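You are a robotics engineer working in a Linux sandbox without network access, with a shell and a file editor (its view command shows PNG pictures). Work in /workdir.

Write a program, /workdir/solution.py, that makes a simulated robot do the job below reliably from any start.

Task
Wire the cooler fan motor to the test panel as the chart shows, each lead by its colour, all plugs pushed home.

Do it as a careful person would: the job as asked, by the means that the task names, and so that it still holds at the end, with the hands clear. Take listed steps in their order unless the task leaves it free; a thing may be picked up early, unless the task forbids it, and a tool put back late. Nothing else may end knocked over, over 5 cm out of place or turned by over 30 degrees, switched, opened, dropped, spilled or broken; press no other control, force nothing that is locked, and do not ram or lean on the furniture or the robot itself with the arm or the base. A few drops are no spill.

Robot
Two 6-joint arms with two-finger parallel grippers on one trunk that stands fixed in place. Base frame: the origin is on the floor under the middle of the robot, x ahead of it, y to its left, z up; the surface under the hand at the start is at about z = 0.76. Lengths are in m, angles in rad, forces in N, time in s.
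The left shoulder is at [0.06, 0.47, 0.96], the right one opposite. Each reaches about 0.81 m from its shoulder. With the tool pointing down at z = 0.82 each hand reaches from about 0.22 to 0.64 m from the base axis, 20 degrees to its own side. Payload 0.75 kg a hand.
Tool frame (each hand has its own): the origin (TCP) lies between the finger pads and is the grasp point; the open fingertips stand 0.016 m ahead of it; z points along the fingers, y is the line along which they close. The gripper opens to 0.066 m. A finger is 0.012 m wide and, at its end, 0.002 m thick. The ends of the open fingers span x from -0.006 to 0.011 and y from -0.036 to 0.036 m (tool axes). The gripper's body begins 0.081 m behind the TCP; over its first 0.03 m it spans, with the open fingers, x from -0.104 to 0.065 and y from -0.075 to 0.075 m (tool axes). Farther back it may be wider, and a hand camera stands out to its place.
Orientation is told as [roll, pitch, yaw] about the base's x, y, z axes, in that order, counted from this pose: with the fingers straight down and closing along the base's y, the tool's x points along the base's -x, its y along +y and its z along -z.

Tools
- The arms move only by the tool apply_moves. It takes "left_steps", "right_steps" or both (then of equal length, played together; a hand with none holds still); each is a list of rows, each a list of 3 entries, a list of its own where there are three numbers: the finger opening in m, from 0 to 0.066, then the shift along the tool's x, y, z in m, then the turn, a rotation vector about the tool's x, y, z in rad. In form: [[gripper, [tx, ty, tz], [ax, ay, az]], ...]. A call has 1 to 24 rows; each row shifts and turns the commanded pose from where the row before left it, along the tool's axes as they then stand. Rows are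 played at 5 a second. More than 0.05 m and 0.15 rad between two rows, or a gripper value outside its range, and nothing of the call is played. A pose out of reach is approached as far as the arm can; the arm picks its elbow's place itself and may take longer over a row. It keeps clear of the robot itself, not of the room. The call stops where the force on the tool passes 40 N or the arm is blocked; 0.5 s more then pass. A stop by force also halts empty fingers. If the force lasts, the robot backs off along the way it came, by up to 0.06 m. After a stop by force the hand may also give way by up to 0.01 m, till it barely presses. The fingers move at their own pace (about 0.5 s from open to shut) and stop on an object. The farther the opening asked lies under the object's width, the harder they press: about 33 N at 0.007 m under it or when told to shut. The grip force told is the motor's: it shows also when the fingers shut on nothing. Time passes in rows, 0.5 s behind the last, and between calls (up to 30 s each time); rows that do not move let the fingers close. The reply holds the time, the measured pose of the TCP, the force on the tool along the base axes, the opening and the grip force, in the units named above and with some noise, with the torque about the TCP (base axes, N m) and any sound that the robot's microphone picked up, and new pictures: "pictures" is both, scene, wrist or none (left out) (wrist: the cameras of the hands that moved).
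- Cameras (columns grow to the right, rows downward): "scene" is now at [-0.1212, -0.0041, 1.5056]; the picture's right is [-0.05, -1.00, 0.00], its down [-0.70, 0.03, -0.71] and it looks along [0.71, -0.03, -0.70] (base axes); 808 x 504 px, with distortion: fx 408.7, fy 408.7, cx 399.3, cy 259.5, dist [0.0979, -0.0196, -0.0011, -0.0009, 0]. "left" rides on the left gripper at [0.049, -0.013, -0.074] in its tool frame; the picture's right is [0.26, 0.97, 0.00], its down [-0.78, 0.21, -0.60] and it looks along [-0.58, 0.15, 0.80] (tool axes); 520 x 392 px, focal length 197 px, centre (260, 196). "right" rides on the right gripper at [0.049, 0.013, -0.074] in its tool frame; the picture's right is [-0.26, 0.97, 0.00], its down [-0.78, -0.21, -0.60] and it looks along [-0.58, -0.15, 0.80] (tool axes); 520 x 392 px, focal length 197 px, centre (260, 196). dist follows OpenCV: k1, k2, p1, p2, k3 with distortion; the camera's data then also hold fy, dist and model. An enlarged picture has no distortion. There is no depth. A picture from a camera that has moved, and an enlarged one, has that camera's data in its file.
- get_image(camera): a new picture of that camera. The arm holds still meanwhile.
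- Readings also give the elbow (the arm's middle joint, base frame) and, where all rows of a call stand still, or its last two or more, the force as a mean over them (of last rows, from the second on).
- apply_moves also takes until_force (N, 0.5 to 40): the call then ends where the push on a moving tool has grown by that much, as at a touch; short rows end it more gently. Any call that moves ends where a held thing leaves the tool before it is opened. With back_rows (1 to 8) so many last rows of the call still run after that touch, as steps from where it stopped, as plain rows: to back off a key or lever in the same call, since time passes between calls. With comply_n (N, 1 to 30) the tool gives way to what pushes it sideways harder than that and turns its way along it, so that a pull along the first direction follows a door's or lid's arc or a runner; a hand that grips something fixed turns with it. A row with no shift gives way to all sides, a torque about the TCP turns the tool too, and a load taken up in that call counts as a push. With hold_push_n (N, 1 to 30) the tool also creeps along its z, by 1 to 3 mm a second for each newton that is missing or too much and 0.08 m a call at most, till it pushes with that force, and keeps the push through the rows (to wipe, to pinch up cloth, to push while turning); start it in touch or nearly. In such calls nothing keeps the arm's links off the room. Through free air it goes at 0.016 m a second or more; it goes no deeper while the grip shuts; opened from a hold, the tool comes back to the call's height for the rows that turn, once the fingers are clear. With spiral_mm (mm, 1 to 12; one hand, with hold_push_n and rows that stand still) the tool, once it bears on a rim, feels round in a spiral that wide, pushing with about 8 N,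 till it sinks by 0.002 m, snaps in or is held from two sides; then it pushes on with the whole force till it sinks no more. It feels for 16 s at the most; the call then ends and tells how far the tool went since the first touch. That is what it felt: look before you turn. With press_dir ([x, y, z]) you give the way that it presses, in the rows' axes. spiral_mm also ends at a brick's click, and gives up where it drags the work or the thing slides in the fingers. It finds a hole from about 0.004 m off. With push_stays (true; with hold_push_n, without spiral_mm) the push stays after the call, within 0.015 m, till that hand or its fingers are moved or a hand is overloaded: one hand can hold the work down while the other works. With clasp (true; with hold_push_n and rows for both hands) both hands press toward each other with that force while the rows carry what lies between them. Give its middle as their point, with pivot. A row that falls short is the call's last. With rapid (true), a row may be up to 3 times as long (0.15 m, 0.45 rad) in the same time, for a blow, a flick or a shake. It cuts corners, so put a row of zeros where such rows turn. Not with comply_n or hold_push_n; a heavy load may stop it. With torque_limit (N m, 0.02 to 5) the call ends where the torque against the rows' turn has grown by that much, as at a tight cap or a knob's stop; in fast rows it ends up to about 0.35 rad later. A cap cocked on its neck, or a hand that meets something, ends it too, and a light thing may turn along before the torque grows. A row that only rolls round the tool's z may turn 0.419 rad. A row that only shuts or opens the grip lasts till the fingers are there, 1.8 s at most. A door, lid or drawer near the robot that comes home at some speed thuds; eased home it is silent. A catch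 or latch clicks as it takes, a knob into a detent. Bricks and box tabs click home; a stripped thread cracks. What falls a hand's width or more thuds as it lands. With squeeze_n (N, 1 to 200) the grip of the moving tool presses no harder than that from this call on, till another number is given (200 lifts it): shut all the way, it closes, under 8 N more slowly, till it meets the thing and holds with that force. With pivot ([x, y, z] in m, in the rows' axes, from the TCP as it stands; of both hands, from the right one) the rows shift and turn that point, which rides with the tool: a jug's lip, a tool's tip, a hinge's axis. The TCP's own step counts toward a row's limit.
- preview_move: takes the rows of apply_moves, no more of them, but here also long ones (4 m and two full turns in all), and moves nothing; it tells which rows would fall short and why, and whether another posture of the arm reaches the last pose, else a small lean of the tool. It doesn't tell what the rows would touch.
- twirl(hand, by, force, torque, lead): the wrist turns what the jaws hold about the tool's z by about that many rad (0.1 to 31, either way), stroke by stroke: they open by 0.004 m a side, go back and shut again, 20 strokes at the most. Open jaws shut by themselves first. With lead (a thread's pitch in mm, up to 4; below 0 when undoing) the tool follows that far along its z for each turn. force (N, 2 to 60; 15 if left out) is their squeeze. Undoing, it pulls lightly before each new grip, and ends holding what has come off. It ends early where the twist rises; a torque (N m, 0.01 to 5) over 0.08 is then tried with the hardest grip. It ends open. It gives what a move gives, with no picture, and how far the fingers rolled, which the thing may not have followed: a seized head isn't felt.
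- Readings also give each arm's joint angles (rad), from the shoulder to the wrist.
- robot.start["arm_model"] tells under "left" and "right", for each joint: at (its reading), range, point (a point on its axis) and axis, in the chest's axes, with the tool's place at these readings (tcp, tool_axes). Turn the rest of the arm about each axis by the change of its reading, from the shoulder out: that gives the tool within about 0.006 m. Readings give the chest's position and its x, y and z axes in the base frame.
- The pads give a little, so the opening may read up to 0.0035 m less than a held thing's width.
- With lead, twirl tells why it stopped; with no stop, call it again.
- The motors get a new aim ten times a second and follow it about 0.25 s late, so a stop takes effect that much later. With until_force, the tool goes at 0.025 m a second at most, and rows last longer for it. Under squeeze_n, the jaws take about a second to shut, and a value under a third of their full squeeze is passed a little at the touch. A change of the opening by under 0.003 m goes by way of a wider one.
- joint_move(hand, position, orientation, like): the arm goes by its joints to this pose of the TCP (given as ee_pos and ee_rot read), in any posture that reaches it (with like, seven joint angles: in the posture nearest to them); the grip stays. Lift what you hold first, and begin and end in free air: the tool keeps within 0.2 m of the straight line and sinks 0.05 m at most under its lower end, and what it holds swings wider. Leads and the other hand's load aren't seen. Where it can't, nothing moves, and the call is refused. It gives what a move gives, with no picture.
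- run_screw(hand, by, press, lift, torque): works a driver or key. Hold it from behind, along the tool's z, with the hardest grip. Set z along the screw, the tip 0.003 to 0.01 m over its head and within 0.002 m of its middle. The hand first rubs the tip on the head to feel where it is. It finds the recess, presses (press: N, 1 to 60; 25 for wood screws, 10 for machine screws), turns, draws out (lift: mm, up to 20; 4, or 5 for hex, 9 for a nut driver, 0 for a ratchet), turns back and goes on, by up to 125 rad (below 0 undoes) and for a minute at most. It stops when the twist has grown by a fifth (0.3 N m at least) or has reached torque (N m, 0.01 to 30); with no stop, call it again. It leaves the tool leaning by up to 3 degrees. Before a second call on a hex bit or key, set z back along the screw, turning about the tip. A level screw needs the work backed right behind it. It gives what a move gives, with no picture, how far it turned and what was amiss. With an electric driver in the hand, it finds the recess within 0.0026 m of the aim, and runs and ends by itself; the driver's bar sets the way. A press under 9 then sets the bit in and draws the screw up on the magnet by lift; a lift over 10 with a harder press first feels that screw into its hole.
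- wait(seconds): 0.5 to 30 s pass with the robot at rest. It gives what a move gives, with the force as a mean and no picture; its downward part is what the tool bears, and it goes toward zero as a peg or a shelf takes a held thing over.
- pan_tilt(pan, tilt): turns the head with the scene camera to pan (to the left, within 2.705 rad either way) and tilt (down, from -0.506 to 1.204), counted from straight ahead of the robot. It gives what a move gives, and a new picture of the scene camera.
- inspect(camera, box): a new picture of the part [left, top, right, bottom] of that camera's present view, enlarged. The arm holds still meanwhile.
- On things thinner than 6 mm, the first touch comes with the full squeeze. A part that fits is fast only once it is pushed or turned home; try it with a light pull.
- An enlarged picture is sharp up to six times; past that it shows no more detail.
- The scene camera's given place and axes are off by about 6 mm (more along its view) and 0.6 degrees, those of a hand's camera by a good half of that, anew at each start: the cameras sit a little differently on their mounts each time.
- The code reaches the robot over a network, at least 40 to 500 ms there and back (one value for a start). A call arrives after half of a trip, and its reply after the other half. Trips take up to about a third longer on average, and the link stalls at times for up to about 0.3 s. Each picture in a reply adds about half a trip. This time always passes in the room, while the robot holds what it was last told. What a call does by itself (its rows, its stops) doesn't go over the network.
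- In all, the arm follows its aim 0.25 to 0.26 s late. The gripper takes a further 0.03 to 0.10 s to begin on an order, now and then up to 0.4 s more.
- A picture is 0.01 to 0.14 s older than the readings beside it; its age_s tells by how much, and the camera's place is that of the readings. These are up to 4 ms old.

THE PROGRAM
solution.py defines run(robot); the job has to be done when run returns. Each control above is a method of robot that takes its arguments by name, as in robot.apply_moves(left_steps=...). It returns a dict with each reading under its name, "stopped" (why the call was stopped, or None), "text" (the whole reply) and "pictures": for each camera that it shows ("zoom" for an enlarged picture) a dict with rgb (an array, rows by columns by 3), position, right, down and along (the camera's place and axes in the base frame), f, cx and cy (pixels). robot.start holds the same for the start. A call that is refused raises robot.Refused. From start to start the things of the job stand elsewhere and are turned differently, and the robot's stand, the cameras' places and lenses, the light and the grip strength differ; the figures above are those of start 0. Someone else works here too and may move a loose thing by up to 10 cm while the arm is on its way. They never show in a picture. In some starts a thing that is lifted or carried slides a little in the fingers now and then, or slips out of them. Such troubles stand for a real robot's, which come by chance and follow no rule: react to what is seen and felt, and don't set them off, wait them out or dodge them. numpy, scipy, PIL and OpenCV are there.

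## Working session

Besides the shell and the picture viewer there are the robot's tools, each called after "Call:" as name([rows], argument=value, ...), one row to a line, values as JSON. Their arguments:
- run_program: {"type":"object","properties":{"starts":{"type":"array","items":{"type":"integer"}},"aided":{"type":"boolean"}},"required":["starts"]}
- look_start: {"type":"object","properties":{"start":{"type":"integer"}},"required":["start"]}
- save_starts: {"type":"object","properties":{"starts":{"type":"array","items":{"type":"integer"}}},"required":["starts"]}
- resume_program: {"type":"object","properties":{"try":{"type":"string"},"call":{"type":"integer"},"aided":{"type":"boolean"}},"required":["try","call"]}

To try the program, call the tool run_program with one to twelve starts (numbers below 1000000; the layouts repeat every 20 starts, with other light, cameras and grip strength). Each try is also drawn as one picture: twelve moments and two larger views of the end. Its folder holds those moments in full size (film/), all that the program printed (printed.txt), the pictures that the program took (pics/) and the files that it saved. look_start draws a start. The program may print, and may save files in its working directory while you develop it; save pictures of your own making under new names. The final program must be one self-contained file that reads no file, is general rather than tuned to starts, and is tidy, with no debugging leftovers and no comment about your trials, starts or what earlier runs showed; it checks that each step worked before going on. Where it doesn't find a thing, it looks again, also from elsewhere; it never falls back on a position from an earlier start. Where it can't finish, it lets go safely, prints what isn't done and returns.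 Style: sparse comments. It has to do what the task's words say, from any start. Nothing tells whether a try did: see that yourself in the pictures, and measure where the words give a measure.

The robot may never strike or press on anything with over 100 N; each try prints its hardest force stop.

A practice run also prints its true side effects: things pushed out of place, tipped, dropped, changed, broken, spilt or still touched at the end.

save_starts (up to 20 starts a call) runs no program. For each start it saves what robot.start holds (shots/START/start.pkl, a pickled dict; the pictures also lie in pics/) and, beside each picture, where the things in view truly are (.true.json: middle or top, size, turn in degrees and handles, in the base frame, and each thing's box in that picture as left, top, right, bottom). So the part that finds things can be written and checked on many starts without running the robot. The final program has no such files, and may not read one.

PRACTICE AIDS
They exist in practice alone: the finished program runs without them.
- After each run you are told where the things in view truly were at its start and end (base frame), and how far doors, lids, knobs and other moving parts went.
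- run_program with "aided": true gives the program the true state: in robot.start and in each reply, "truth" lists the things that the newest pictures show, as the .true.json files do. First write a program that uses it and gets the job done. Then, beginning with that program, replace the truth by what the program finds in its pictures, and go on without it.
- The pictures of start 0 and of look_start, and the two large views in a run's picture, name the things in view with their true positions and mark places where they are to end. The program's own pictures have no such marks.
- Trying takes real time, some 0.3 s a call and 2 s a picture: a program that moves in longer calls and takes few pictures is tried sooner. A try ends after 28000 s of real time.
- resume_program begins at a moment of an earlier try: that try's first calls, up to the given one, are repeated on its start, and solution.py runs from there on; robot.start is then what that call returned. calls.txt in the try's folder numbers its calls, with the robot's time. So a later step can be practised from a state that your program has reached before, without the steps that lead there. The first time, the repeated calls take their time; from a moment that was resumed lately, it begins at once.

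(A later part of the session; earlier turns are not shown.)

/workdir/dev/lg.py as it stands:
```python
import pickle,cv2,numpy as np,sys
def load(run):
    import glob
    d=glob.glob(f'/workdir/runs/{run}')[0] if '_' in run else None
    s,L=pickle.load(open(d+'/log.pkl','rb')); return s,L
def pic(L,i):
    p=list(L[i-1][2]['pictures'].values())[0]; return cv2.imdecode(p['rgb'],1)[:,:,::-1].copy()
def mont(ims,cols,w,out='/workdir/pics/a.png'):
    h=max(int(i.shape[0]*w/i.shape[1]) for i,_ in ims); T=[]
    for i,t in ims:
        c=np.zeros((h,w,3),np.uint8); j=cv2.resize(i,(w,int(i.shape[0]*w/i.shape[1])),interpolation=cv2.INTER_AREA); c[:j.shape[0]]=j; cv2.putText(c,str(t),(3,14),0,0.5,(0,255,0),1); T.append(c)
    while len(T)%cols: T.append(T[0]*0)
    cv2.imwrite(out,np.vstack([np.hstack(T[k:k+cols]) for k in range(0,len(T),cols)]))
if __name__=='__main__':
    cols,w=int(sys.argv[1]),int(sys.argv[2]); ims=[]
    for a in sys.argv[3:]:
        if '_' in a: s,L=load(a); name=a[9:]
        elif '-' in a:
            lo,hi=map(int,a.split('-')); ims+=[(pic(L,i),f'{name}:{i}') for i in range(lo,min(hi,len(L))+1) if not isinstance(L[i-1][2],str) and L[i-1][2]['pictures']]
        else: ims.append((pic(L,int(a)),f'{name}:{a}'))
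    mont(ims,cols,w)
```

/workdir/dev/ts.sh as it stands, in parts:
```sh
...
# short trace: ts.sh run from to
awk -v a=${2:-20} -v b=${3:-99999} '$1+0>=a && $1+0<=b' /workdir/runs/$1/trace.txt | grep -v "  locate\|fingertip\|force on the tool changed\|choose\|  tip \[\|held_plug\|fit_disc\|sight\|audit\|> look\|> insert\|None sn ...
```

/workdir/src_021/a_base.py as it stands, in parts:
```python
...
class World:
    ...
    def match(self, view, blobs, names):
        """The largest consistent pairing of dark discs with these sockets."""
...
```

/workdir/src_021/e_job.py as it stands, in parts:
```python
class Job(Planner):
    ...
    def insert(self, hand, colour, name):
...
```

```bash
cd /workdir; awk '$1+0>=344 && $1+0<=392' runs/021_start122/trace.txt | grep -v TRUTH | cut -c1-190; cat dev/tail.py
```

```text
 344   locate ((view, view, view)) -> True
 344   audit () -> None
 344   next_lead () -> black
 344   loose_plugs (black, (view, view, view)) -> (Plug([291.4 110.4 765.8],[ 0.91  0.42 -0.  ],0.96))
 344   choose (black, (Plug([291.4 110.4 765.8],[ 0.91  0.42 -0.  ],0.96)), (Plug([291.4 110.4 765.8],[ 0.91  0.42 -0.  ],0.96))) -> Plan(0.8 left t31 s12 Plug([291.4 110.4 765.8],[ 0.91  0.
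 344 > pick (black, Plan(0.8 left t31 s12 Plug([291.4 110.4 765.8],[ 0.91  0.42 -0.  ],0.96) COM))
 346   spot (left, black, Plug([291.4 110.4 765.8],[ 0.91  0.42 -0.  ],0.96), 0.0250) -> (view, Plug([290.3 110.4 765.8],[ 0.91  0.42 -0.01],0.92))
 348   spot (left, black, Plug([290.3 110.4 765.8],[ 0.91  0.42 -0.01],0.92), 0.0120) -> (view, Plug([290.2 110.5 765.8],[ 0.9   0.43 -0.02],0.92))
 349   ! stopped in row 3 (left hand): the force on the tool changed by as much as was asked; the commanded pose now li None 
 349   touch_down (left, [0.2852 0.1066 0.7794], R) -> -0.0023
 352   held_plug (view, black, Plug([ 1.6  0.  15. ],[-0.85  0.    0.53],0.00)) -> Plug([-2.4 -0.  15.3],[-0.85  0.01  0.53],0.76)
 352 > insert (left, black, COM)
 352   approach (left, COM) -> (0.0000, [ 1.3191  0.4199  1.9686 -1.0143  0.918   2.0245])
 354   sight (view, 1) -> {4 uF}
 356   held_plug (view, black, Plug([-2.4 -0.  15.3],[-0.85  0.01  0.53],0.76)) -> Plug([-1.9  0.2 16.5],[-0.85  0.01  0.53],0.65)
 356   fit_disc (view, [0.3571 0.104  0.802 ], [-0.0373  0.9993  0.    ], 0.0080) -> ([0.3571 0.104  0.8016], 0.6500)
 358   held_plug (view, black, Plug([-1.9  0.2 16.5],[-0.85  0.01  0.53],0.65)) -> Plug([-3.6  0.4 20. ],[-0.88 -0.    0.48],0.74)
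 358   fit_disc (view, [0.357 0.104 0.802], [-0.0372  0.9993  0.    ], 0.0040) -> ([0.357  0.1043 0.8021], 0.4500)
 360      tip [-10.5   0.1   0.8] F [-2.3  7.7  1.1] [87]
 361      tip [-7.5 -0.3 -0.4] F [-3.1  6.1  2.2] [87]
 362      tip [-5.6 -1.  -0.4] F [-0.6  1.2  0.9] [87]
 363      tip [-4.5 -0.2 -0.6] F [-1.1  1.3 -3.3] [87]
 364      tip [-3.7 -0.3 -0.6] F [ 0.7  1.  -4.2] [86]
 365      tip [-1.5 -0.1  0.5] F [-1.   0.5 -4.1] [86]
 366      tip [0.4 0.2 1.1] F [-1.7  2.6 -3. ] [87]
 367      tip [ 2.9 -1.1  2.8] F [-2.   3.6 -1.9] [87]
 368      tip [ 5.2 -2.   2.4] F [-2.1 -0.5 -0.4] [86]
 369      tip [ 5.3 -2.2  2.3] F [-2.6 -0.6 -0.1] [86]
 370      tip [ 5.4 -2.3  2.3] F [-5.6  1.   0.4] [86]
 371      tip [ 5.6 -2.4  2.1] F [-9.8  4.4  2.7] [86]
 372      tip [ 5.8 -2.5  2.2] F [-11.5   0.    3. ] [86]
 373      tip [ 6.  -2.6  2.1] F [-13.8  -0.8   3.8] [86]
 374      tip [ 6.9 -3.7  1.3] F [-16.9   0.5   3.6] [87]
 375      tip [ 9.1 -3.9  1.6] F [-14.7  -3.7   1.3] [86]
 376      tip [ 8.6 -4.   1.4] F [ 1.7 -8.  -4.8] [86]
 376 > regrip (left, COM)
 384   regrip SETBACK the fingers did not close on the black plug alone
 384   push SETBACK the fingers did not close on the black plug alone
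 384   insert SETBACK the fingers did not close on the black plug alone
 384 > recover ()
 386 > look ()
 390   locate ((view, view, view)) -> False
 390   audit () -> None
 390   next_lead () -> black
 390   loose_plugs (black, (view, view, view)) -> ()
 390 > search (black)
 392   loose_plugs (black, (view)) -> (Plug([349.2  94.1 765.9],[ 1.   -0.04  0.  ],0.80))


import pickle, traceback, time as _time
np.set_printoptions(precision=4, suppress=True, linewidth=200)
TRACE = []
def _short(v):
    if isinstance(v, Plug): return 'Plug(%s,%s,%.2f)' % (np.round(np.asarray(v.centre) * 1e3, 1), np.round(v.axis, 2), v.score)
    if isinstance(v, Plan): return 'Plan(%.1f %s t%.0f s%.0f %s %s)' % (v.cost, v.hand, np.degrees(v.tilt), np.degrees(v.skew), _short(v.plug), v.socket)
    if isinstance(v, View): return 'view'
    if isinstance(v, dict): return '{%s}' % ','.join(map(str, v))
    if isinstance(v, (list, tuple)): return '(%s)' % ', '.join(map(_short, v))
    if isinstance(v, np.ndarray): return 'R' if v.shape == (3, 3) else str(v) if v.size < 7 else 'arr'
    if isinstance(v, float): return '%.4f' % v
    return str(v)
class Recorder:
    def __init__(s, robot):
        s.robot, s.log, s.start, s.Refused = robot, [], robot.start, robot.Refused
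    def __getattr__(s, name):
        def call(**k):
            try: r = getattr(s.robot, name)(**k)
            except s.Refused as e:
                s.log.append((name, k, str(e))); raise
            s.log.append((name, k, dict(r, pictures={c: dict(p, rgb=cv2.imencode('.png', p['rgb'])[1]) for c, p in r.get('pictures', {}).items()})))
            if r.get('stopped') or r.get('heard') or 'as far as the arm' in r['text']:
                TRACE.append('%4d   ! %s %s %s' % (len(s.log), str(r.get('stopped'))[:110], r.get('heard'), 'SHORT' if 'as far as the arm' in r['text'] else ''))
            return r
        return call
REC = [None]
def _traced(owner, name, enter=False):
    f = owner[name] if isinstance(owner, dict) else getattr(owner, name)
    def g(*a, **k):
        args = a if isinstance(owner, dict) else a[1:]
        if enter: TRACE.append('%4d > %s %s' % (len(REC[0].log), name, _short(args)))
        try: r = f(*a, **k)
        except Setback as e:
            TRACE.append('%4d   %s SETBACK %s' % (len(REC[0].log), name, e)); raise
        if not enter: TRACE.append('%4d   %s %s -> %s' % (len(REC[0].log), name, _short(args), _short(r)))
        return r
    if isinstance(owner, dict): owner[name] = g
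    else: setattr(owner, name, g)
for _n in ('look', 'calibrate', 'pick', 'hang', 'lay', 'insert', 'recover', 'dangle', 'reseat', 'unplug', 'search', 'regrip', 'make_room'):
    if hasattr(Job, _n): _traced(Job, _n, True)
for _n in ('locate', 'loose_plugs', 'choose', 'socketed', 'spot', 'touch_down', 'sight', 'approach', 'push', 'depth', 'pull', 'audit', 'next_lead'):
    if hasattr(Job, _n): _traced(Job, _n)
for _n in ('held_plug', 'fit_disc', 'fingertip'): _traced(globals(), _n)
_run = run
def run(robot):
    REC[0] = rec = Recorder(robot)
    try: _run(rec)
    except Exception as e: TRACE.append(traceback.format_exc()); print("CRASH", repr(e))
    finally:
        if type(robot).__name__ not in ('Fake', 'Replay'):
            pickle.dump((rec.start, rec.log), open('log.pkl', 'wb')); open('trace.txt', 'w').write('\n'.join(TRACE) + '\n')
_shift = Job.shift_aim
NOW = {}
def shift_aim(self, hand, change):
    r = _shift(self, hand, change)
    if not self.held[hand]:
        TRACE.append('%4d      tip [tcp %s F %s' % (len(REC[0].log), (self.tool(hand)[0] * 1e3).round(1), np.round(r[hand + '_force'], 1)))
        return r
    name = NOW['name']; B = level_frame(self.world.frame(name)[1])
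    T = [t for t in r.get('truth', []) if t['name'] == NOW['colour'] + ' banana plug' and norm(np.array(t['centre']) - self.tool(hand)[0]) < 0.025]
    TRACE.append('%4d      tip %s F %s %s' % (len(REC[0].log), (self.tip(hand, name) * 1e3).round(1), (B @ r[hand + '_force']).round(1), [t['tilt'] for t in T]))
    return r
Job.shift_aim = shift_aim
_unplug = Job.unplug
def unplug(self, name, **k):
    NOW.update(name=name, colour=COLOUR[name]); return _unplug(self, name, **k)
Job.unplug = unplug
_strays = Job.strays
def strays(self, *a):
    t, h = _strays(self, *a)
    if len(t): TRACE.append('%4d   STRAYS %d blocking %d t>=%.0f h %.0f-%.0f' % (len(REC[0].log), len(t), np.sum(t < np.where(h > 0.021, 0.001, 0.007)), t.min() * 1e3, h.min() * 1e3, h.max() * 1e3))
    return t, h
Job.strays = strays
_insert = Job.insert
def insert(self, hand, colour, name):
    NOW.update(name=name, colour=colour); return _insert(self, hand, colour, name)
Job.insert = insert
_look = Job.look
def look(self):
    _look(self); T = {}
    for n, k, r in REC[0].log[-3:]:
        for t in r.get('truth', []):
            if 'plug' in t['name']: T[t['name'][:3], tuple(t['centre'])] = t
    o, n, l = self.world.frame('panel')
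    TRACE.append('%4d   TRUTH ' % len(REC[0].log) + ' '.join('%s(%d,%d,%d|%d)' % (k[0], *(1e3 * (np.array(k[1]) - [0, 0, .76])), t['tilt']) for k, t in sorted(T.items())))
    T = {t['name']: t for n, k, r in REC[0].log[-3:] for t in r.get('truth', []) if 'test lead' in t['name']}
    if len(self.seated) == 8:
        U = {t['name']: t for n, k, r in REC[0].log[-3:] for t in r.get('truth', []) if t['name'] in ('fan test panel', 'cooler fan motor')}
        TRACE.append('%4d   UNITS %s' % (len(REC[0].log), ' '.join('%s(%d,%d|%.0f)' % (k[:3], *(1e3 * np.array(t['centre'][:2])), t['yaw']) for k, t in U.items())))
        for t in T.values(): TRACE.append('%4d   LEAD %s %s' % (len(REC[0].log), t['name'][:3], ' '.join('(%d,%d,%d)' % tuple(1e3 * (np.array(c) - [0, 0, .76])) for c in sorted(t['corners']))))
Job.look = look
```

View /workdir/runs/021_start122/film.png

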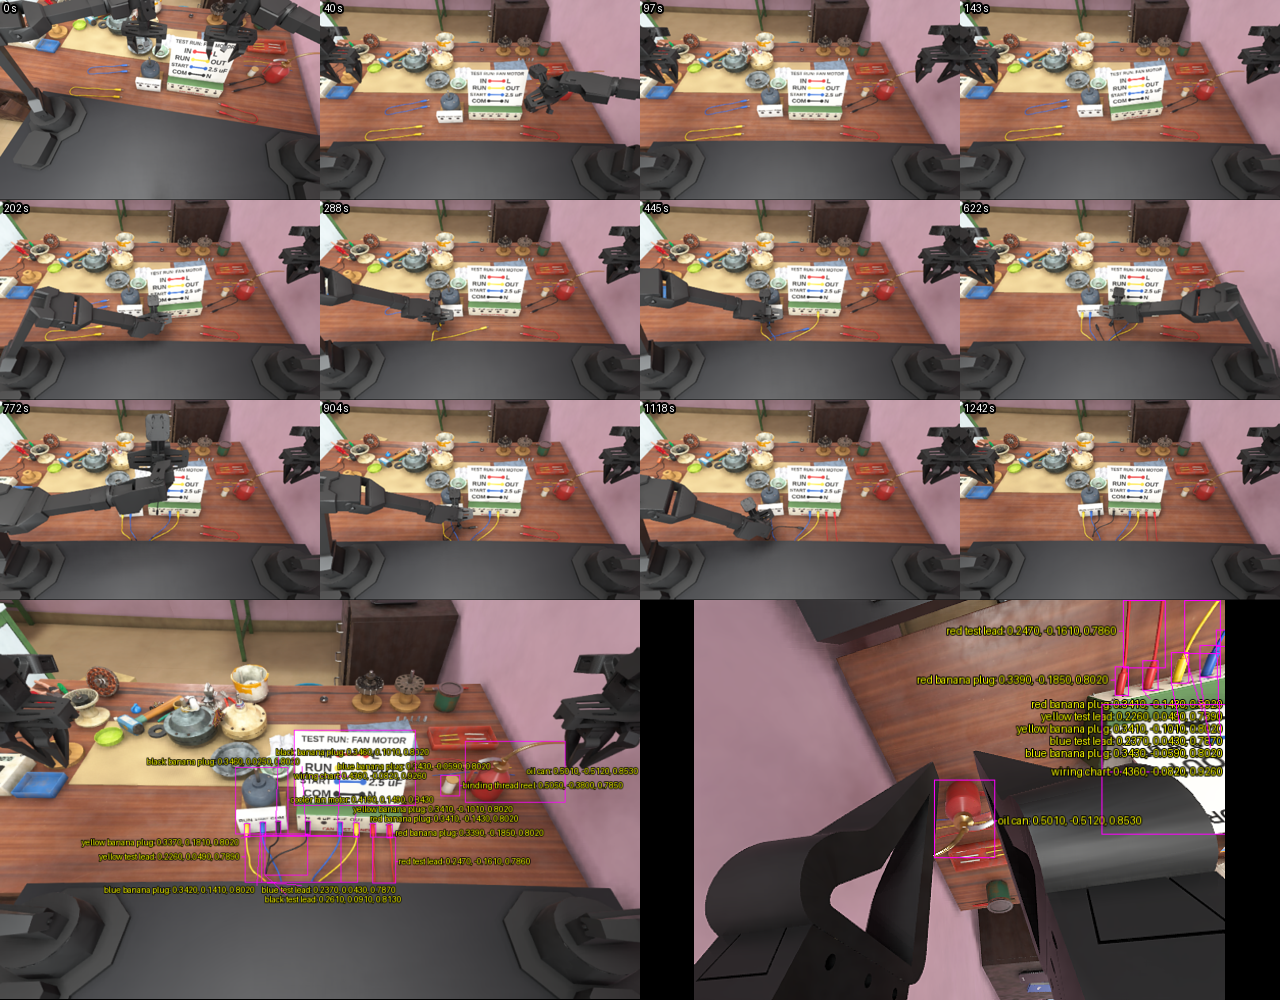

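```bash
cd /workdir; grep "held_plug\|regrip\|push (" runs/021_start122/trace.txt | awk '$1+0>=300' | sed 's/(view, [a-z]*, Plug([^)]*))//' | cut -c1-120; python3 dev/lg.py 3 520 021_start122 352 356 358 411 420 422
```

```text
 307   held_plug  -> Plug([-1.2 -1.4 14.4],[-0.83 -0.01  0.55],0.68)
 318   held_plug  -> Plug([ 1.2  0.6 14.1],[-0.85 -0.    0.52],0.87)
 320   held_plug  -> Plug([ 1.3  0.3 14. ],[-0.86  0.    0.52],0.81)
 338   push (right, N, [-0.      0.0003]) -> True
 352   held_plug  -> Plug([-2.4 -0.  15.3],[-0.85  0.01  0.53],0.76)
 356   held_plug  -> Plug([-1.9  0.2 16.5],[-0.85  0.01  0.53],0.65)
 358   held_plug  -> Plug([-3.6  0.4 20. ],[-0.88 -0.    0.48],0.74)
 376 > regrip (left, COM)
 384   regrip SETBACK the fingers did not close on the black plug alone
 411   held_plug  -> Plug([ 0.5  0.5 13.5],[-0.91  0.02  0.41],0.83)
 421   held_plug  -> Plug([ 0.7 -0.  14.1],[-0.92  0.    0.4 ],0.88)
 423   held_plug  -> Plug([-0.1  0.2 14.8],[-0.92 -0.    0.38],0.87)
 441 > regrip (left, COM)
 449   regrip SETBACK the fingers did not close on the black plug alone
 464   held_plug  -> Plug([ 4.5  0.2 11.9],[-0.86 -0.    0.52],0.80)
 474   held_plug  -> Plug([ 3.6  0.3 13.2],[-0.86 -0.    0.5 ],0.84)
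 476   held_plug  -> Plug([ 3.   0.2 13.3],[-0.87 -0.01  0.5 ],0.84)
 497 > regrip (left, COM)
 505   regrip SETBACK the fingers did not close on the black plug alone
 519   held_plug  -> Plug([ 0.3 -0.3 12.9],[-0.88 -0.01  0.47],1.00)
 526   held_plug  -> Plug([ 1.8  0.5 12.4],[-0.87 -0.01  0.49],0.98)
 528   held_plug  -> Plug([ 1.4  0.5 11.8],[-0.87 -0.01  0.49],1.00)
 546   push (right, IN, [-0.      0.0003]) -> True
 560   held_plug  -> Plug([-0.   0.3 12.3],[-0.91  0.01  0.41],1.00)
 564   held_plug  -> Plug([ 0.   0.4 12.3],[-0.91 -0.    0.42],1.00)
 566   held_plug  -> Plug([-0.1  0.5 12.4],[-0.91  0.    0.42],1.00)
 585   push (right, L, [-0.      0.0003]) -> True
 599   held_plug  -> Plug([-2.5  0.  14.5],[-0.93  0.    0.36],0.85)
 609   held_plug  -> Plug([-2.7  0.2 14.6],[-0.94 -0.    0.35],0.79)
 611   held_plug  -> Plug([-3.3  0.1 15.2],[-0.94 -0.    0.34],0.80)
 628 > regrip (left, COM)
 637   push (left, COM, [-0.      0.0003]) -> True
 655   held_plug  -> Plug([ 0.6 -0.4 12.2],[-0.92  0.    0.39],0.76)
 660   held_plug  -> Plug([-0.   0.4 11.7],[-0.92  0.    0.4 ],0.85)
 662   held_plug  -> Plug([-0.4  0.6 11.5],[-0.92  0.    0.4 ],0.81)
 679   push (left, N, [-0.      0.0003]) -> TrueTraceback (most recent call last):
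  File "/workdir/dev/lg.py", line 20, in <module>
    else: ims.append((pic(L,int(a)),f'{name}:{a}'))
                      ~~~^^^^^^^^^^
  File "/workdir/dev/lg.py", line 7, in pic
    p=list(L[i-1][2]['pictures'].values())[0]; return cv2.imdecode(p['rgb'],1)[:,:,::-1].copy()
      ~~~~~~~~~~~~~~~~~~~~~~~~~~~~~~~~~~~~^^^
IndexError: list index out of range
```

```bash
cd /workdir; awk '($1+0>=421 && $1+0<=441) || ($1+0>=474 && $1+0<=497) || ($1+0>=609 && $1+0<=637)' runs/021_start122/trace.txt | grep -v TRUTH | sed 's/(view, [a-z]*, Plug([^)]*))//' | cut -c1-150; python3 dev/lg.py 3 520 021_start122 352 356 358 421 423 476
```

```text
 421   held_plug  -> Plug([ 0.7 -0.  14.1],[-0.92  0.    0.4 ],0.88)
 421   fit_disc (view, [0.3567 0.1041 0.802 ], [-0.0385  0.9993  0.    ], 0.0080) -> ([0.3567 0.1025 0.8028], 0.5000)
 423   held_plug  -> Plug([-0.1  0.2 14.8],[-0.92 -0.    0.38],0.87)
 423   fit_disc (view, [0.3569 0.1035 0.802 ], [-0.0387  0.9993  0.    ], 0.0040) -> ([0.357  0.1033 0.8025], 0.6000)
 425      tip [-9.7  0.3 -0.5] F [-3.5  7.2  1.9] [89]
 426      tip [-9.3 -1.1 -0.2] F [-2.7  6.7  1.4] [89]
 427      tip [-6.7 -1.1  0.5] F [ 0.   0.9 -1.5] [89]
 428      tip [-6.2 -0.9  0.6] F [-0.8  0.6 -0.5] [89]
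 429      tip [-3.8  0.5  1. ] F [-1.1  1.3 -0.7] [89]
 430      tip [-1.9  0.4  1.1] F [-1.9  3.6  0.6] [89]
 431      tip [ 0.8 -1.1  2.9] F [-2.5  5.7  2.4] [90]
 432      tip [ 3.7 -0.5  1.2] F [-3.   4.8  2. ] [90]
 433      tip [4.5 0.  1.6] F [-4.8  5.8  2.7] [90]
 434      tip [ 4.7 -0.6  1.3] F [-6.2  7.7  2.5] [89]
 435      tip [ 5.1 -1.   1. ] F [-9.6  4.6  2.4] [89]
 436      tip [ 5.3 -1.2  0.9] F [-10.9   4.8   1. ] [89]
 437      tip [ 5.4 -1.4  0.9] F [-14.3   7.3   2.4] [89]
 438      tip [ 5.5 -1.6  0.7] F [-17.4   5.7   2.9] [89]
 439      tip [ 6.6 -2.3  0.7] F [-17.5   4.2   2.2] [89]
 440      tip [ 8.8 -2.8  1.1] F [-17.4   0.9   0.4] [88]
 441      tip [ 8.3 -2.8  1.6] F [-0.2  0.8 -0.8] [89]
 441 > regrip (left, COM)
 474   held_plug  -> Plug([ 3.6  0.3 13.2],[-0.86 -0.    0.5 ],0.84)
 474   fit_disc (view, [0.3571 0.1034 0.802 ], [-0.0391  0.9992  0.    ], 0.0080) -> ([0.3572 0.1005 0.8038], 0.5000)
 476   held_plug  -> Plug([ 3.   0.2 13.3],[-0.87 -0.01  0.5 ],0.84)
 476   fit_disc (view, [0.3579 0.1021 0.802 ], [-0.0399  0.9992  0.    ], 0.0040) -> ([0.3579 0.1019 0.8028], 0.5500)
 478      tip [-10.5   2.4  -1.5] F [-0.7  4.4 -1.4] [89]
 479      tip [-10.2   0.9  -0.4] F [-2.4  5.6 -0.2] [89]
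 480      tip [-8.9  0.2  0.6] F [-2.   6.   0.1] [89]
 481      tip [-5.7 -1.7  2.1] F [-3.5  6.   1.6] [89]
 482      tip [-4.8 -1.8  2.4] F [-0.2 -1.2  2.7] [90]
 483      tip [-3.5  1.7  0.6] F [ 0.4 -1.1  3.1] [90]
 484      tip [-3.3  2.7 -0.6] F [-2.4  5.6  1.3] [90]
 485      tip [-2.4  1.6  0.2] F [-2.9  6.5  1.8] [90]
 486      tip [-0.5 -0.1  0. ] F [-2.6  6.1  2.1] [90]
 487      tip [2.4 0.6 0.1] F [-1.9  7.2  1. ] [90]
 488      tip [5.1 1.1 0.9] F [-2.   5.3  0.9] [90]
 489      tip [ 6.7 -0.6  1.3] F [-3.1  7.8  2.4] [90]
 490      tip [ 6.9 -0.9  0.9] F [-4.7  5.7  3.2] [90]
 491      tip [ 7.4 -1.4  0.7] F [-7.5  4.2  1.4] [89]
 492      tip [ 7.6 -1.7  0.5] F [-9.2  5.7  1.2] [89]
 493      tip [ 7.8 -1.8  0.4] F [-9.7 -0.9  2.5] [89]
 494      tip [ 8.  -2.   0.2] F [-14.5   1.2   1.6] [89]
 495      tip [ 8.1 -2.1  0.1] F [-17.9   4.5   3.4] [89]
 496      tip [10.  -2.4  1. ] F [-17.9   1.6  -0.1] [89]
 497      tip [ 9.5 -2.3  0.9] F [-0.7  2.3  1.2] [89]
 497 > regrip (left, COM)
 609   held_plug  -> Plug([-2.7  0.2 14.6],[-0.94 -0.    0.35],0.79)
 609   fit_disc (view, [0.3582 0.1021 0.802 ], [-0.0399  0.9992  0.    ], 0.0080) -> ([0.3583 0.0996 0.8048], 0.5500)
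 611   held_plug  -> Plug([-3.3  0.1 15.2],[-0.94 -0.    0.34],0.80)
 611   fit_disc (view, [0.3597 0.1012 0.802 ], [-0.0412  0.9991  0.    ], 0.0040) -> ([0.3597 0.101  0.8027], 0.5750)
 613      tip [-10.8  -0.4  -0.4] F [-4.2  7.7  1.6] [89]
 614      tip [-7.9  0.8 -0.6] F [-3.4  5.9  0.6] [89]
 615      tip [-6.3 -0.3  1. ] F [-3.1  6.9  1.1] [89]
 616      tip [-3.9 -0.4  0.5] F [-4.5  6.9  1.3] [89]
 617      tip [-0.8 -1.1  0.3] F [-2.6  3.6  2.8] [89]
 618      tip [ 1.8  0.  -0.1] F [-3.1  5.1  3.4] [89]
 619      tip [ 4.3 -0.9  0.5] F [-3.8  6.1  1.6] [89]
 620      tip [ 6.6 -0.  -0.1] F [-4.   6.2  1.1] [89]
 621      tip [ 7.1 -0.   0.1] F [-3.3  6.7  1.9] [89]
 622      tip [ 8.1 -0.2 -1.1] F [-5.3  6.5  0.4] [89]
 623      tip [ 8.9  0.  -2. ] F [-7.3  7.   1.1] [89]
 624      tip [11.   0.6 -2.1] F [-6.7  4.9 -1.8] [89]
 625      tip [11.8  0.7 -2.3] F [-9.   6.9 -2.9] [89]
 626      tip [14.4  0.8 -2.2] F [-10.5   7.2  -3.2] [89]
 627      tip [14.6  0.7 -2.3] F [-11.8   6.8  -4.1] [88]
 628      tip [14.6  0.9 -2.2] F [-1.6  2.5  3.7] [88]
 628 > regrip (left, COM)
 631      tip [15.   0.8 -2.3] F [-5.5  3.9  3.9] [90]
 632      tip [15.3  0.7 -2.1] F [-9.4  6.8  2.2] [90]
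 633      tip [16.1  0.5 -2.4] F [-10.9   5.    3.5] [90]
 634      tip [17.2  0.6 -2.2] F [-11.9   3.1   4. ] [90]
 635      tip [17.7  0.5 -2.3] F [-14.5   3.1   3.7] [90]
 636   ! None snap 
 636      tip [21.4  0.8 -2.2] F [-13.1  -0.1  -1. ] [90]
 637      tip [21.5  1.2 -2.2] F [-3.4  4.4  2.9] [90]
 637   push (left, COM, [-0.      0.0003]) -> True
```

View /workdir/pics/a.png

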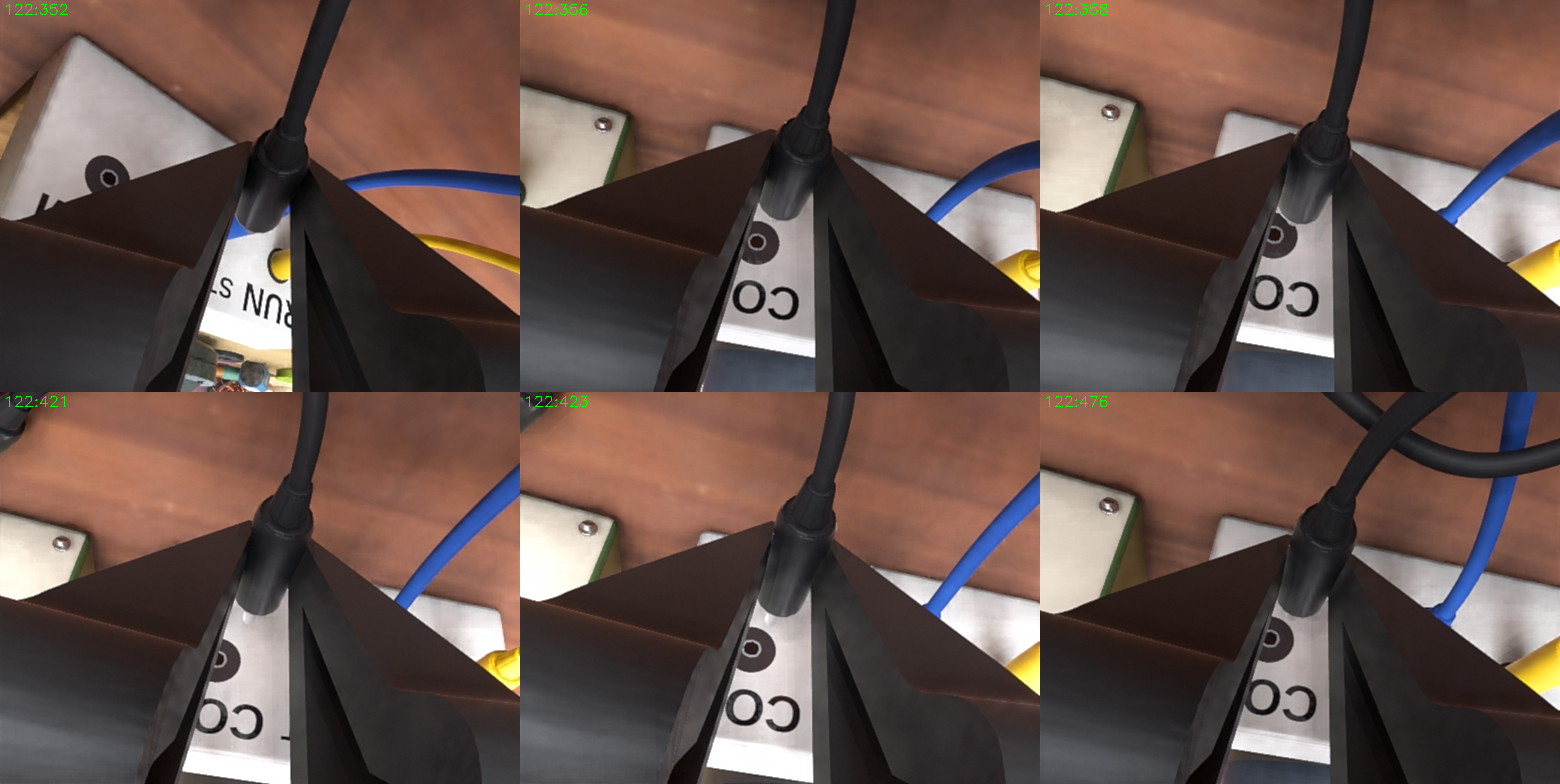

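```bash
cd /workdir; cat > dev/ps.py <<'E'
import glob,re,sys,numpy as np
def pushes(runs):
    for d in sorted(sum([glob.glob('/workdir/runs/%s_*'%r) for r in runs],[])):
        cur=None; col=None
        for l in open(d+'/trace.txt'):
            m=re.match(r'\s*(\d+) > insert \((\w+), (\w+), (.*)\)',l)
            if m: col=m.groups()[1:]; cur=[]; continue
            if cur is None: continue
            if 'fit_disc' in l: cur=[]
            m=re.match(r'\s*(\d+)\s+tip \[([^]t]*)\] F \[([^]]*)\]',l)
            if m: cur.append((int(m[1]),*map(float,m[2].split()),*map(float,m[3].split())))
            if '> regrip' in l: cur.append('R')
            m=re.match(r'\s*(\d+)\s+push (SETBACK|.*-> (True|False))',l)
            if m:
                yield d.split('/')[-1],col,cur,m[3] or 'DROP'
                cur=[] if m[3]=='False' else None
if __name__=='__main__':
    rows=[]
    for d,col,cur,res in pushes(sys.argv[1:]):
        pre=cur[:cur.index('R')] if 'R' in cur else cur
        a=np.array(pre)
        if len(a)<3: continue
        k=np.argmax(a[:,1]>-3); idle=min(-a[k,4],15); F=-a[:,4]-idle
        out=[]
        for lim in (3.5,6,8,10,12):
            j=k+1
            while j<len(a) and F[j]<lim: j+=1
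            out.append(a[k:j,1].max())
        rows.append((res,d[:3]+d[9:],col,out,a[:,1].max(),F.max(),idle,int(a[0,0])))
    for r in sorted(rows,key=lambda r:(r[0],r[3][3])):
        if r[0]!='True' or r[3][3]<8: print(r[0],r[1],*r[2],np.round(r[3],1),'max %.1f F %.0f idle %.0f'%r[4:7],r[7])
    print(len(rows),sum(r[0]=='True' for r in rows))
    T=np.array([r[3] for r in rows if r[0]=='True']); print(np.percentile(T,[0,5,25,50,75,95],axis=0).round(1))
E
python3 dev/ps.py 020 021
```

```text
DROP 021122 left black COM [4.5 4.7 5.1 5.3 5.3] max 8.8 F 16 idle 2 425
DROP 021122 left black COM [5.3 5.4 5.4 5.6 5.8] max 9.1 F 16 idle 1 360
DROP 021122 left black COM [6.9 7.4 7.8 7.8 8. ] max 10.0 F 15 idle 3 478
False 020108 left blue START [-1.6 -1.6  0.1  0.1  0.1] max 0.1 F 10 idle -0 132
False 021104 right red L [-0.1 -0.1  0.2  1.1  1.6] max 1.6 F 11 idle -3 384
False 020102 right red IN [0.6 1.5 1.5 1.5 1.5] max 1.5 F 4 idle 1 303
False 020104 left yellow RUN [-1.9 -1.9  0.3  1.8  3.3] max 3.3 F 11 idle 0 362
False 021134 right blue 2.5 uF [0.2 0.7 1.8 1.8 1.8] max 1.8 F 11 idle -2 281
False 020106 right black N [-0.7  0.7  0.7  1.9  2. ] max 2.0 F 11 idle -5 232
False 020114 left yellow RUN [1.7 1.9 2.2 2.2 2.2] max 2.2 F 6 idle 2 47
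False 020103 right red IN [2.2 2.2 2.4 2.4 2.4] max 2.4 F 7 idle -0 311
False 020109 right black COM [2.9 3.  3.  3.  3. ] max 3.0 F 6 idle -1 312
False 020115 right black N [2.6 2.9 3.2 3.2 3.2] max 3.2 F 6 idle 0 215
False 020106 right black N [0.4 0.4 0.8 3.9 4.2] max 4.4 F 19 idle -2 248
False 020113 right black N [-0.2  1.4  1.4  8.6  9.7] max 10.4 F 15 idle -1 223
False 020109 right black COM [ 5.4  7.8 10.4 12.3 12.6] max 13.2 F 16 idle -0 332
True 020110 left blue START [ 1.9  1.9  3.2  3.2 11.5] max 11.9 F 14 idle 3 141
True 020104 right blue 2.5 uF [1.7 1.7 1.7 3.4 8.9] max 11.2 F 16 idle -1 84
True 020104 left black COM [-1.4  1.9  1.9  4.   8.2] max 11.1 F 15 idle 0 197
True 020108 left blue START [-0.3  1.9  2.9  5.2  6.9] max 7.4 F 15 idle 2 150
True 020105 left black COM [ 0.5  1.6  2.9  5.5 10.1] max 10.8 F 16 idle -1 256
True 021134 left black COM [4.2 4.2 5.5 5.5 9.9] max 10.1 F 14 idle -0 385
True 021134 right black N [5.4 5.4 5.5 5.6 5.7] max 17.9 F 14 idle 2 347
True 021104 right black N [ 2.9  3.3  3.3  6.6 10.2] max 10.5 F 14 idle -0 252
True 020113 right black N [1.1 2.6 6.9 6.9 8.9] max 13.9 F 13 idle 1 261
True 020104 left yellow RUN [-1.8  2.   3.7  7.7  8.6] max 10.1 F 15 idle 3 619
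True 021123 left blue 2.5 uF [-2.5  1.4  5.1  7.9 10.2] max 12.0 F 15 idle -1 321
True 021133 right red IN [6.1 6.1 7.2 7.9 7.9] max 9.5 F 14 idle 3 477
213 197
[[-2.5  0.1  1.7  3.2  5.7]
 [ 0.2  1.9  4.9  7.9  9.2]
 [ 3.2  6.8  8.4  9.6 11. ]
 [ 4.8  8.5  9.5 10.4 13.9]
 [ 6.4  9.5 10.3 11.6 15.1]
 [ 8.9 10.7 11.4 14.9 16.2]]
```

```bash
cd /workdir; cat > dev/hs.py <<'E'
import glob,re,sys,numpy as np
P=r'Plug\(\[([^]]*)\],\[([^]]*)\],([\d.]+)\)'
R={}
for d in sorted(sum([glob.glob('/workdir/runs/%s_*'%r) for r in sys.argv[1:]],[])):
    g=None
    for l in open(d+'/trace.txt'):
        m=re.match(r'\s*(\d+)\s+held_plug \(view, (\w+), '+P+r'\) -> '+P,l)
        if m:
            v=lambda s:np.array(s.split(),float)
            if float(m[5])==0: g=(v(m[3]),v(m[4])); seq=[]
            if g is None: continue
            c,a=v(m[6])-g[0],v(m[7]); n=np.cross(g[1],[0,1,0])
            seq.append((c@g[1],c@n,np.degrees(a@n),float(m[8])))
        m2=re.match(r'\s*(\d+)\s+push (SETBACK|.*-> (True|False))',l)
        if m2 and g is not None:
            R.setdefault(col,[]).append((d[-12:],seq[0],seq[-1],m2[3] or 'DROP')); g=None
        if m: col=m[2]
for c,rows in R.items():
    a=np.array([r[1] for r in rows]); b=np.array([r[2] for r in rows])
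    print(c,len(rows),'first',a.mean(0).round(2),a.std(0).round(2),'last',b.mean(0).round(2),b.std(0).round(2),'change',(b-a).std(0).round(2), 'cc',np.corrcoef(b[:,0],b[:,1])[0,1].round(2))
for r in R['black']: print(r[0],np.round(r[1],1),np.round(r[2],1),r[3])
E
python3 dev/hs.py 020 021
```

```text
yellow 54 first [0.45 1.08 0.67 0.94] [1.91 1.21 1.81 0.08] last [0.28 1.09 1.3  0.95] [2.14 1.39 4.21 0.08] change [1.11 0.7  3.49 0.07] cc -0.12
blue 47 first [1.09 1.42 1.41 0.94] [1.6  0.81 1.76 0.05] last [1.14 1.24 1.03 0.95] [1.76 1.15 2.33 0.06] change [0.99 0.93 1.99 0.05] cc 0.23
black 55 first [1.16 0.9  1.26 0.8 ] [2.2  1.43 2.25 0.09] last [1.39 0.35 1.91 0.84] [2.42 1.58 2.44 0.07] change [1.14 0.88 1.82 0.1 ] cc -0.14
red 46 first [ 1.    1.55 -0.41  0.95] [1.49 1.17 1.8  0.06] last [ 0.58  1.89 -0.99  0.96] [1.54 1.41 1.8  0.05] change [0.76 0.68 0.93 0.06] cc 0.26
020_start102 [ 1.6 -0.   1.3  0.8] [ 1.  -0.4  1.8  0.9] True
020_start102 [ 2.5 -0.5 -1.3  0.8] [ 1.5  0.  -1.3  0.8] True
020_start103 [-2.   0.6 -0.5  0.9] [-3.1 -0.1 -0.8  0.8] True
020_start103 [ 4.1  2.4 -0.5  0.8] [ 3.4  1.9 -0.5  0.8] True
020_start103 [-3.5 -1.4  3.1  0.8] [-3.2 -1.7  3.3  0.9] True
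020_start104 [1.5 2.  0.8 0.6] [1.6 1.4 0.8 0.8] True
020_start104 [2.5 1.9 0.8 0.8] [3.9 1.2 2.1 0.8] True
020_start105 [3.2 1.8 0.5 0.7] [4.  1.5 1.3 0.7] True
020_start105 [-2.   2.6  0.5  0.8] [-2.2  2.2  0.   0.9] True
020_start106 [1.4 0.7 0.  0.7] [1.6 0.2 0.  0.8] False
020_start106 [0.7 0.6 1.  0.8] [ 2.8 -1.1  3.1  0.9] True
020_start108 [6.  1.2 8.9 0.8] [ 5.3 -1.7  5.1  0.8] True
020_start108 [ 1.   0.2 -1.1  0.9] [-0.   0.1 -1.3  0.9] True
020_start109 [-0.4  0.1  0.   0.8] [0.  0.  0.8 0.8] True
020_start109 [-1.5 -2.7  2.6  0.9] [-1.3 -2.4  3.1  0.9] False
020_start109 [0.8 2.4 1.3 0.8] [1.2 1.1 2.9 0.9] True
020_start109 [-0.7 -1.9  5.6  0.9] [-0.3 -3.1 10.2  0.7] True
020_start109 [ 0.1 -0.8  3.1  0.9] [ 1.5 -0.8  3.3  0.9] True
020_start109 [0.9 2.  5.1 0.8] [ 0.7 -0.3  1.3  0.9] True
020_start110 [-1.5  0.4  0.8  0.9] [-2.1  0.1  3.3  0.9] True
020_start110 [1.9 1.7 1.8 0.8] [1.7 1.2 1.8 0.8] True
020_start113 [-0.1  2.1  0.5  0.7] [-0.7  2.   0.5  0.9] False
020_start113 [-0.2 -2.  -3.8  0.8] [-0.1 -1.9 -4.3  0.8] True
020_start113 [7.4 0.8 4.9 0.8] [6.6 1.4 2.5 0.8] True
020_start114 [0.4 1.4 3.3 0.6] [0.2 1.5 5.9 0.9] True
020_start114 [ 1.3  1.  -0.5  0.8] [ 3.8 -1.   0.3  0.7] True
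020_start115 [-0.4  2.7  4.9  0.8] [0.7 2.3 7.9 0.9] False
020_start115 [ 2.1  0.8 -2.9  0.9] [ 2.5  2.2 -4.   1. ] True
020_start116 [1.8 1.6 3.3 0.8] [0.5 0.9 2.6 0.9] True
020_start116 [1.  0.6 0.  0.9] [0.5 0.9 0.  0.9] True
021_start104 [0.8 2.  0.8 0.6] [2.  0.8 2.6 0.8] True
021_start104 [1.6 0.9 0.5 0.8] [1.7 0.8 0.  0.8] True
021_start121 [ 1.5  3.4 -1.3  0.6] [ 1.7  1.8 -0.   0.6] True
021_start121 [ 6.6 -0.1  2.8  0.8] [5.3 0.5 1.6 0.7] True
021_start122 [ 2.1  2.  -1.6  0.7] [-0.3  1.   0.8  0.8] True
021_start122 [3.6 1.9 0.  0.8] [ 7.1 -1.5  3.3  0.7] DROP
021_start122 [0.1 0.9 1.3 0.8] [1.2 0.  3.1 0.9] DROP
021_start122 [-4.1  1.  -0.   0.8] [-2.1  0.6  1.3  0.8] DROP
021_start122 [3.2 0.5 0.5 0.8] [4.2 0.2 1.8 0.8] True
021_start122 [-0.6  2.2  3.1  0.8] [-0.   3.2  2.6  0.8] True
021_start123 [2.1 0.1 0.8 0.8] [2.1 0.3 0.  0.8] True
021_start123 [1.1 0.9 1.3 1. ] [2.2 0.4 2.6 0.9] True
021_start129 [-0.7  0.4  0.8  0.8] [-1.2 -0.4  3.8  0.9] True
021_start129 [ 1.7 -0.1  0.5  0.9] [1.2 0.1 0.5 0.9] True
021_start130 [-0.2 -1.9  1.3  0.8] [ 1.  -2.9  2.6  0.7] True
021_start130 [ 2.  -0.  -1.3  0.9] [ 2.7 -0.7  0.   0.8] True
021_start131 [1.3 1.7 0.  0.6] [-0.7  1.   5.9  0.9] True
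021_start131 [0.7 1.1 0.  0.8] [1.3 0.5 1.  0.8] True
021_start133 [0.3 0.8 1.3 0.8] [ 0.9 -0.5  2.   0.8] True
021_start133 [-1.1  0.2  2.   0.9] [-0.9  0.   2.6  0.9] True
021_start133 [-1.   6.2  2.6  0.8] [-3.2  7.   1.3  0.9] True
021_start134 [ 1.3 -0.1  5.9  0.7] [ 1.3 -0.4  2.5  0.8] True
021_start134 [ 3.8  1.5 -0.8  0.8] [ 5.9 -0.5  2.6  0.9] True
021_start136 [3.8 1.3 3.8 0.8] [4.7 0.7 5.1 0.8] True
021_start136 [4.2 0.8 1.3 1. ] [ 5.8 -0.2  3.8  1. ] True
```

```bash
cd /workdir; cat > dev/ps2.py <<'E'
import sys; sys.path.insert(0,'dev')
from ps import *
X=[];fp=[]
for d,col,cur,res in pushes(sys.argv[1:]):
    pre=cur[:cur.index('R')] if 'R' in cur else cur
    a=np.array(pre)
    if len(a)<3: continue
    k=np.argmax(a[:,1]>-3); idle=min(-a[k,4],15); F=-a[:,4]-idle
    met=0
    for j in range(k+1,len(a)):
        if F[j]>10 and 3<a[j,1]<min(met+1.5,8.5): fp.append((res,d[-12:],col,met,a[j,1],round(F[j],1),int(a[j,0]))); break
        if F[j]<3.5: met=a[j,1]
    if res=='True':
        al=np.array([c for c in cur if c!='R'])
        X.append((al[-1,1]-14.5,a[-1,2]*(1 if col[0]=='left' else -1),a[-1,3],col[1]=='black',a[k,2]*(1 if col[0]=='left' else -1),a[k,3]))
X=np.array(X); print(len(X),X.mean(0).round(2),X.std(0).round(2))
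for m,n in ((X[:,3]==0,'col'),(X[:,3]==1,'black')):
    print(n,X[m].mean(0).round(2),X[m].std(0).round(2),np.polyfit(X[m,0],X[m,2],1),np.polyfit(X[m,0],X[m,1],1),np.corrcoef(X[m,0],X[m,2])[0,1], np.percentile(X[m,0],[2,10,50,90,98]))
for f in fp: print(f)
E
python3 dev/ps2.py 018 019 020 021
```

```text
343 [ 0.65 -0.07 -0.45  0.26 -0.    0.46] [1.31 0.59 0.63 0.44 0.85 0.86]
col [ 0.32 -0.1  -0.32  0.   -0.    0.49] [1.08 0.54 0.57 0.   0.82 0.82] [-0.16643012 -0.26411873] [ 0.11284932 -0.13542828] -0.31877554524143203 [-1.894 -0.9    0.2    1.5    3.388]
black [ 1.56  0.02 -0.83  1.   -0.    0.38] [1.46 0.71 0.64 0.   0.93 0.94] [-0.19039934 -0.53275789] [ 0.17130145 -0.24862957] -0.4364198833350525 [-0.792  0.08   1.3    3.24   5.124]
('True', '018_start63', ('right', 'red', 'IN'), np.float64(3.5), np.float64(4.6), np.float64(10.5), 283)
('False', '018_start76', ('left', 'black', 'COM'), np.float64(5.0), np.float64(5.3), np.float64(10.5), 271)
('False', '018_start76', ('left', 'black', 'COM'), np.float64(7.9), np.float64(8.4), np.float64(11.4), 314)
('False', '018_start76', ('left', 'black', 'COM'), np.float64(7.2), np.float64(7.5), np.float64(12.7), 335)
('False', '018_start76', ('left', 'black', 'COM'), np.float64(4.1), np.float64(4.6), np.float64(11.5), 354)
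('False', '018_start76', ('left', 'black', 'COM'), np.float64(3.0), np.float64(3.3), np.float64(11.9), 374)
('False', '018_start76', ('left', 'black', 'COM'), np.float64(6.1), np.float64(6.4), np.float64(10.5), 410)
('False', '018_start76', ('left', 'black', 'COM'), np.float64(6.9), np.float64(7.3), np.float64(10.1), 431)
('False', '018_start76', ('right', 'black', 'COM'), np.float64(3.7), np.float64(4.6), np.float64(11.3), 596)
('False', '018_start76', ('right', 'black', 'N'), np.float64(6.1), np.float64(7.1), np.float64(12.3), 662)
('False', '018_start76', ('right', 'black', 'N'), np.float64(5.5), np.float64(6.0), np.float64(11.9), 680)
('False', '019_start80', ('left', 'yellow', 'OUT'), np.float64(6.5), np.float64(6.9), np.float64(10.8), 155)
('True', '019_start92', ('left', 'yellow', 'OUT'), np.float64(2.4), np.float64(3.6), np.float64(11.2), 232)
('DROP', '021_start122', ('left', 'black', 'COM'), np.float64(5.3), np.float64(5.8), np.float64(10.5), 372)
('DROP', '021_start122', ('left', 'black', 'COM'), np.float64(4.5), np.float64(5.4), np.float64(12.4), 437)
('DROP', '021_start122', ('left', 'black', 'COM'), np.float64(6.9), np.float64(8.0), np.float64(11.6), 494)
('True', '021_start134', ('right', 'black', 'N'), np.float64(5.4), np.float64(5.7), np.float64(10.3), 358)
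```

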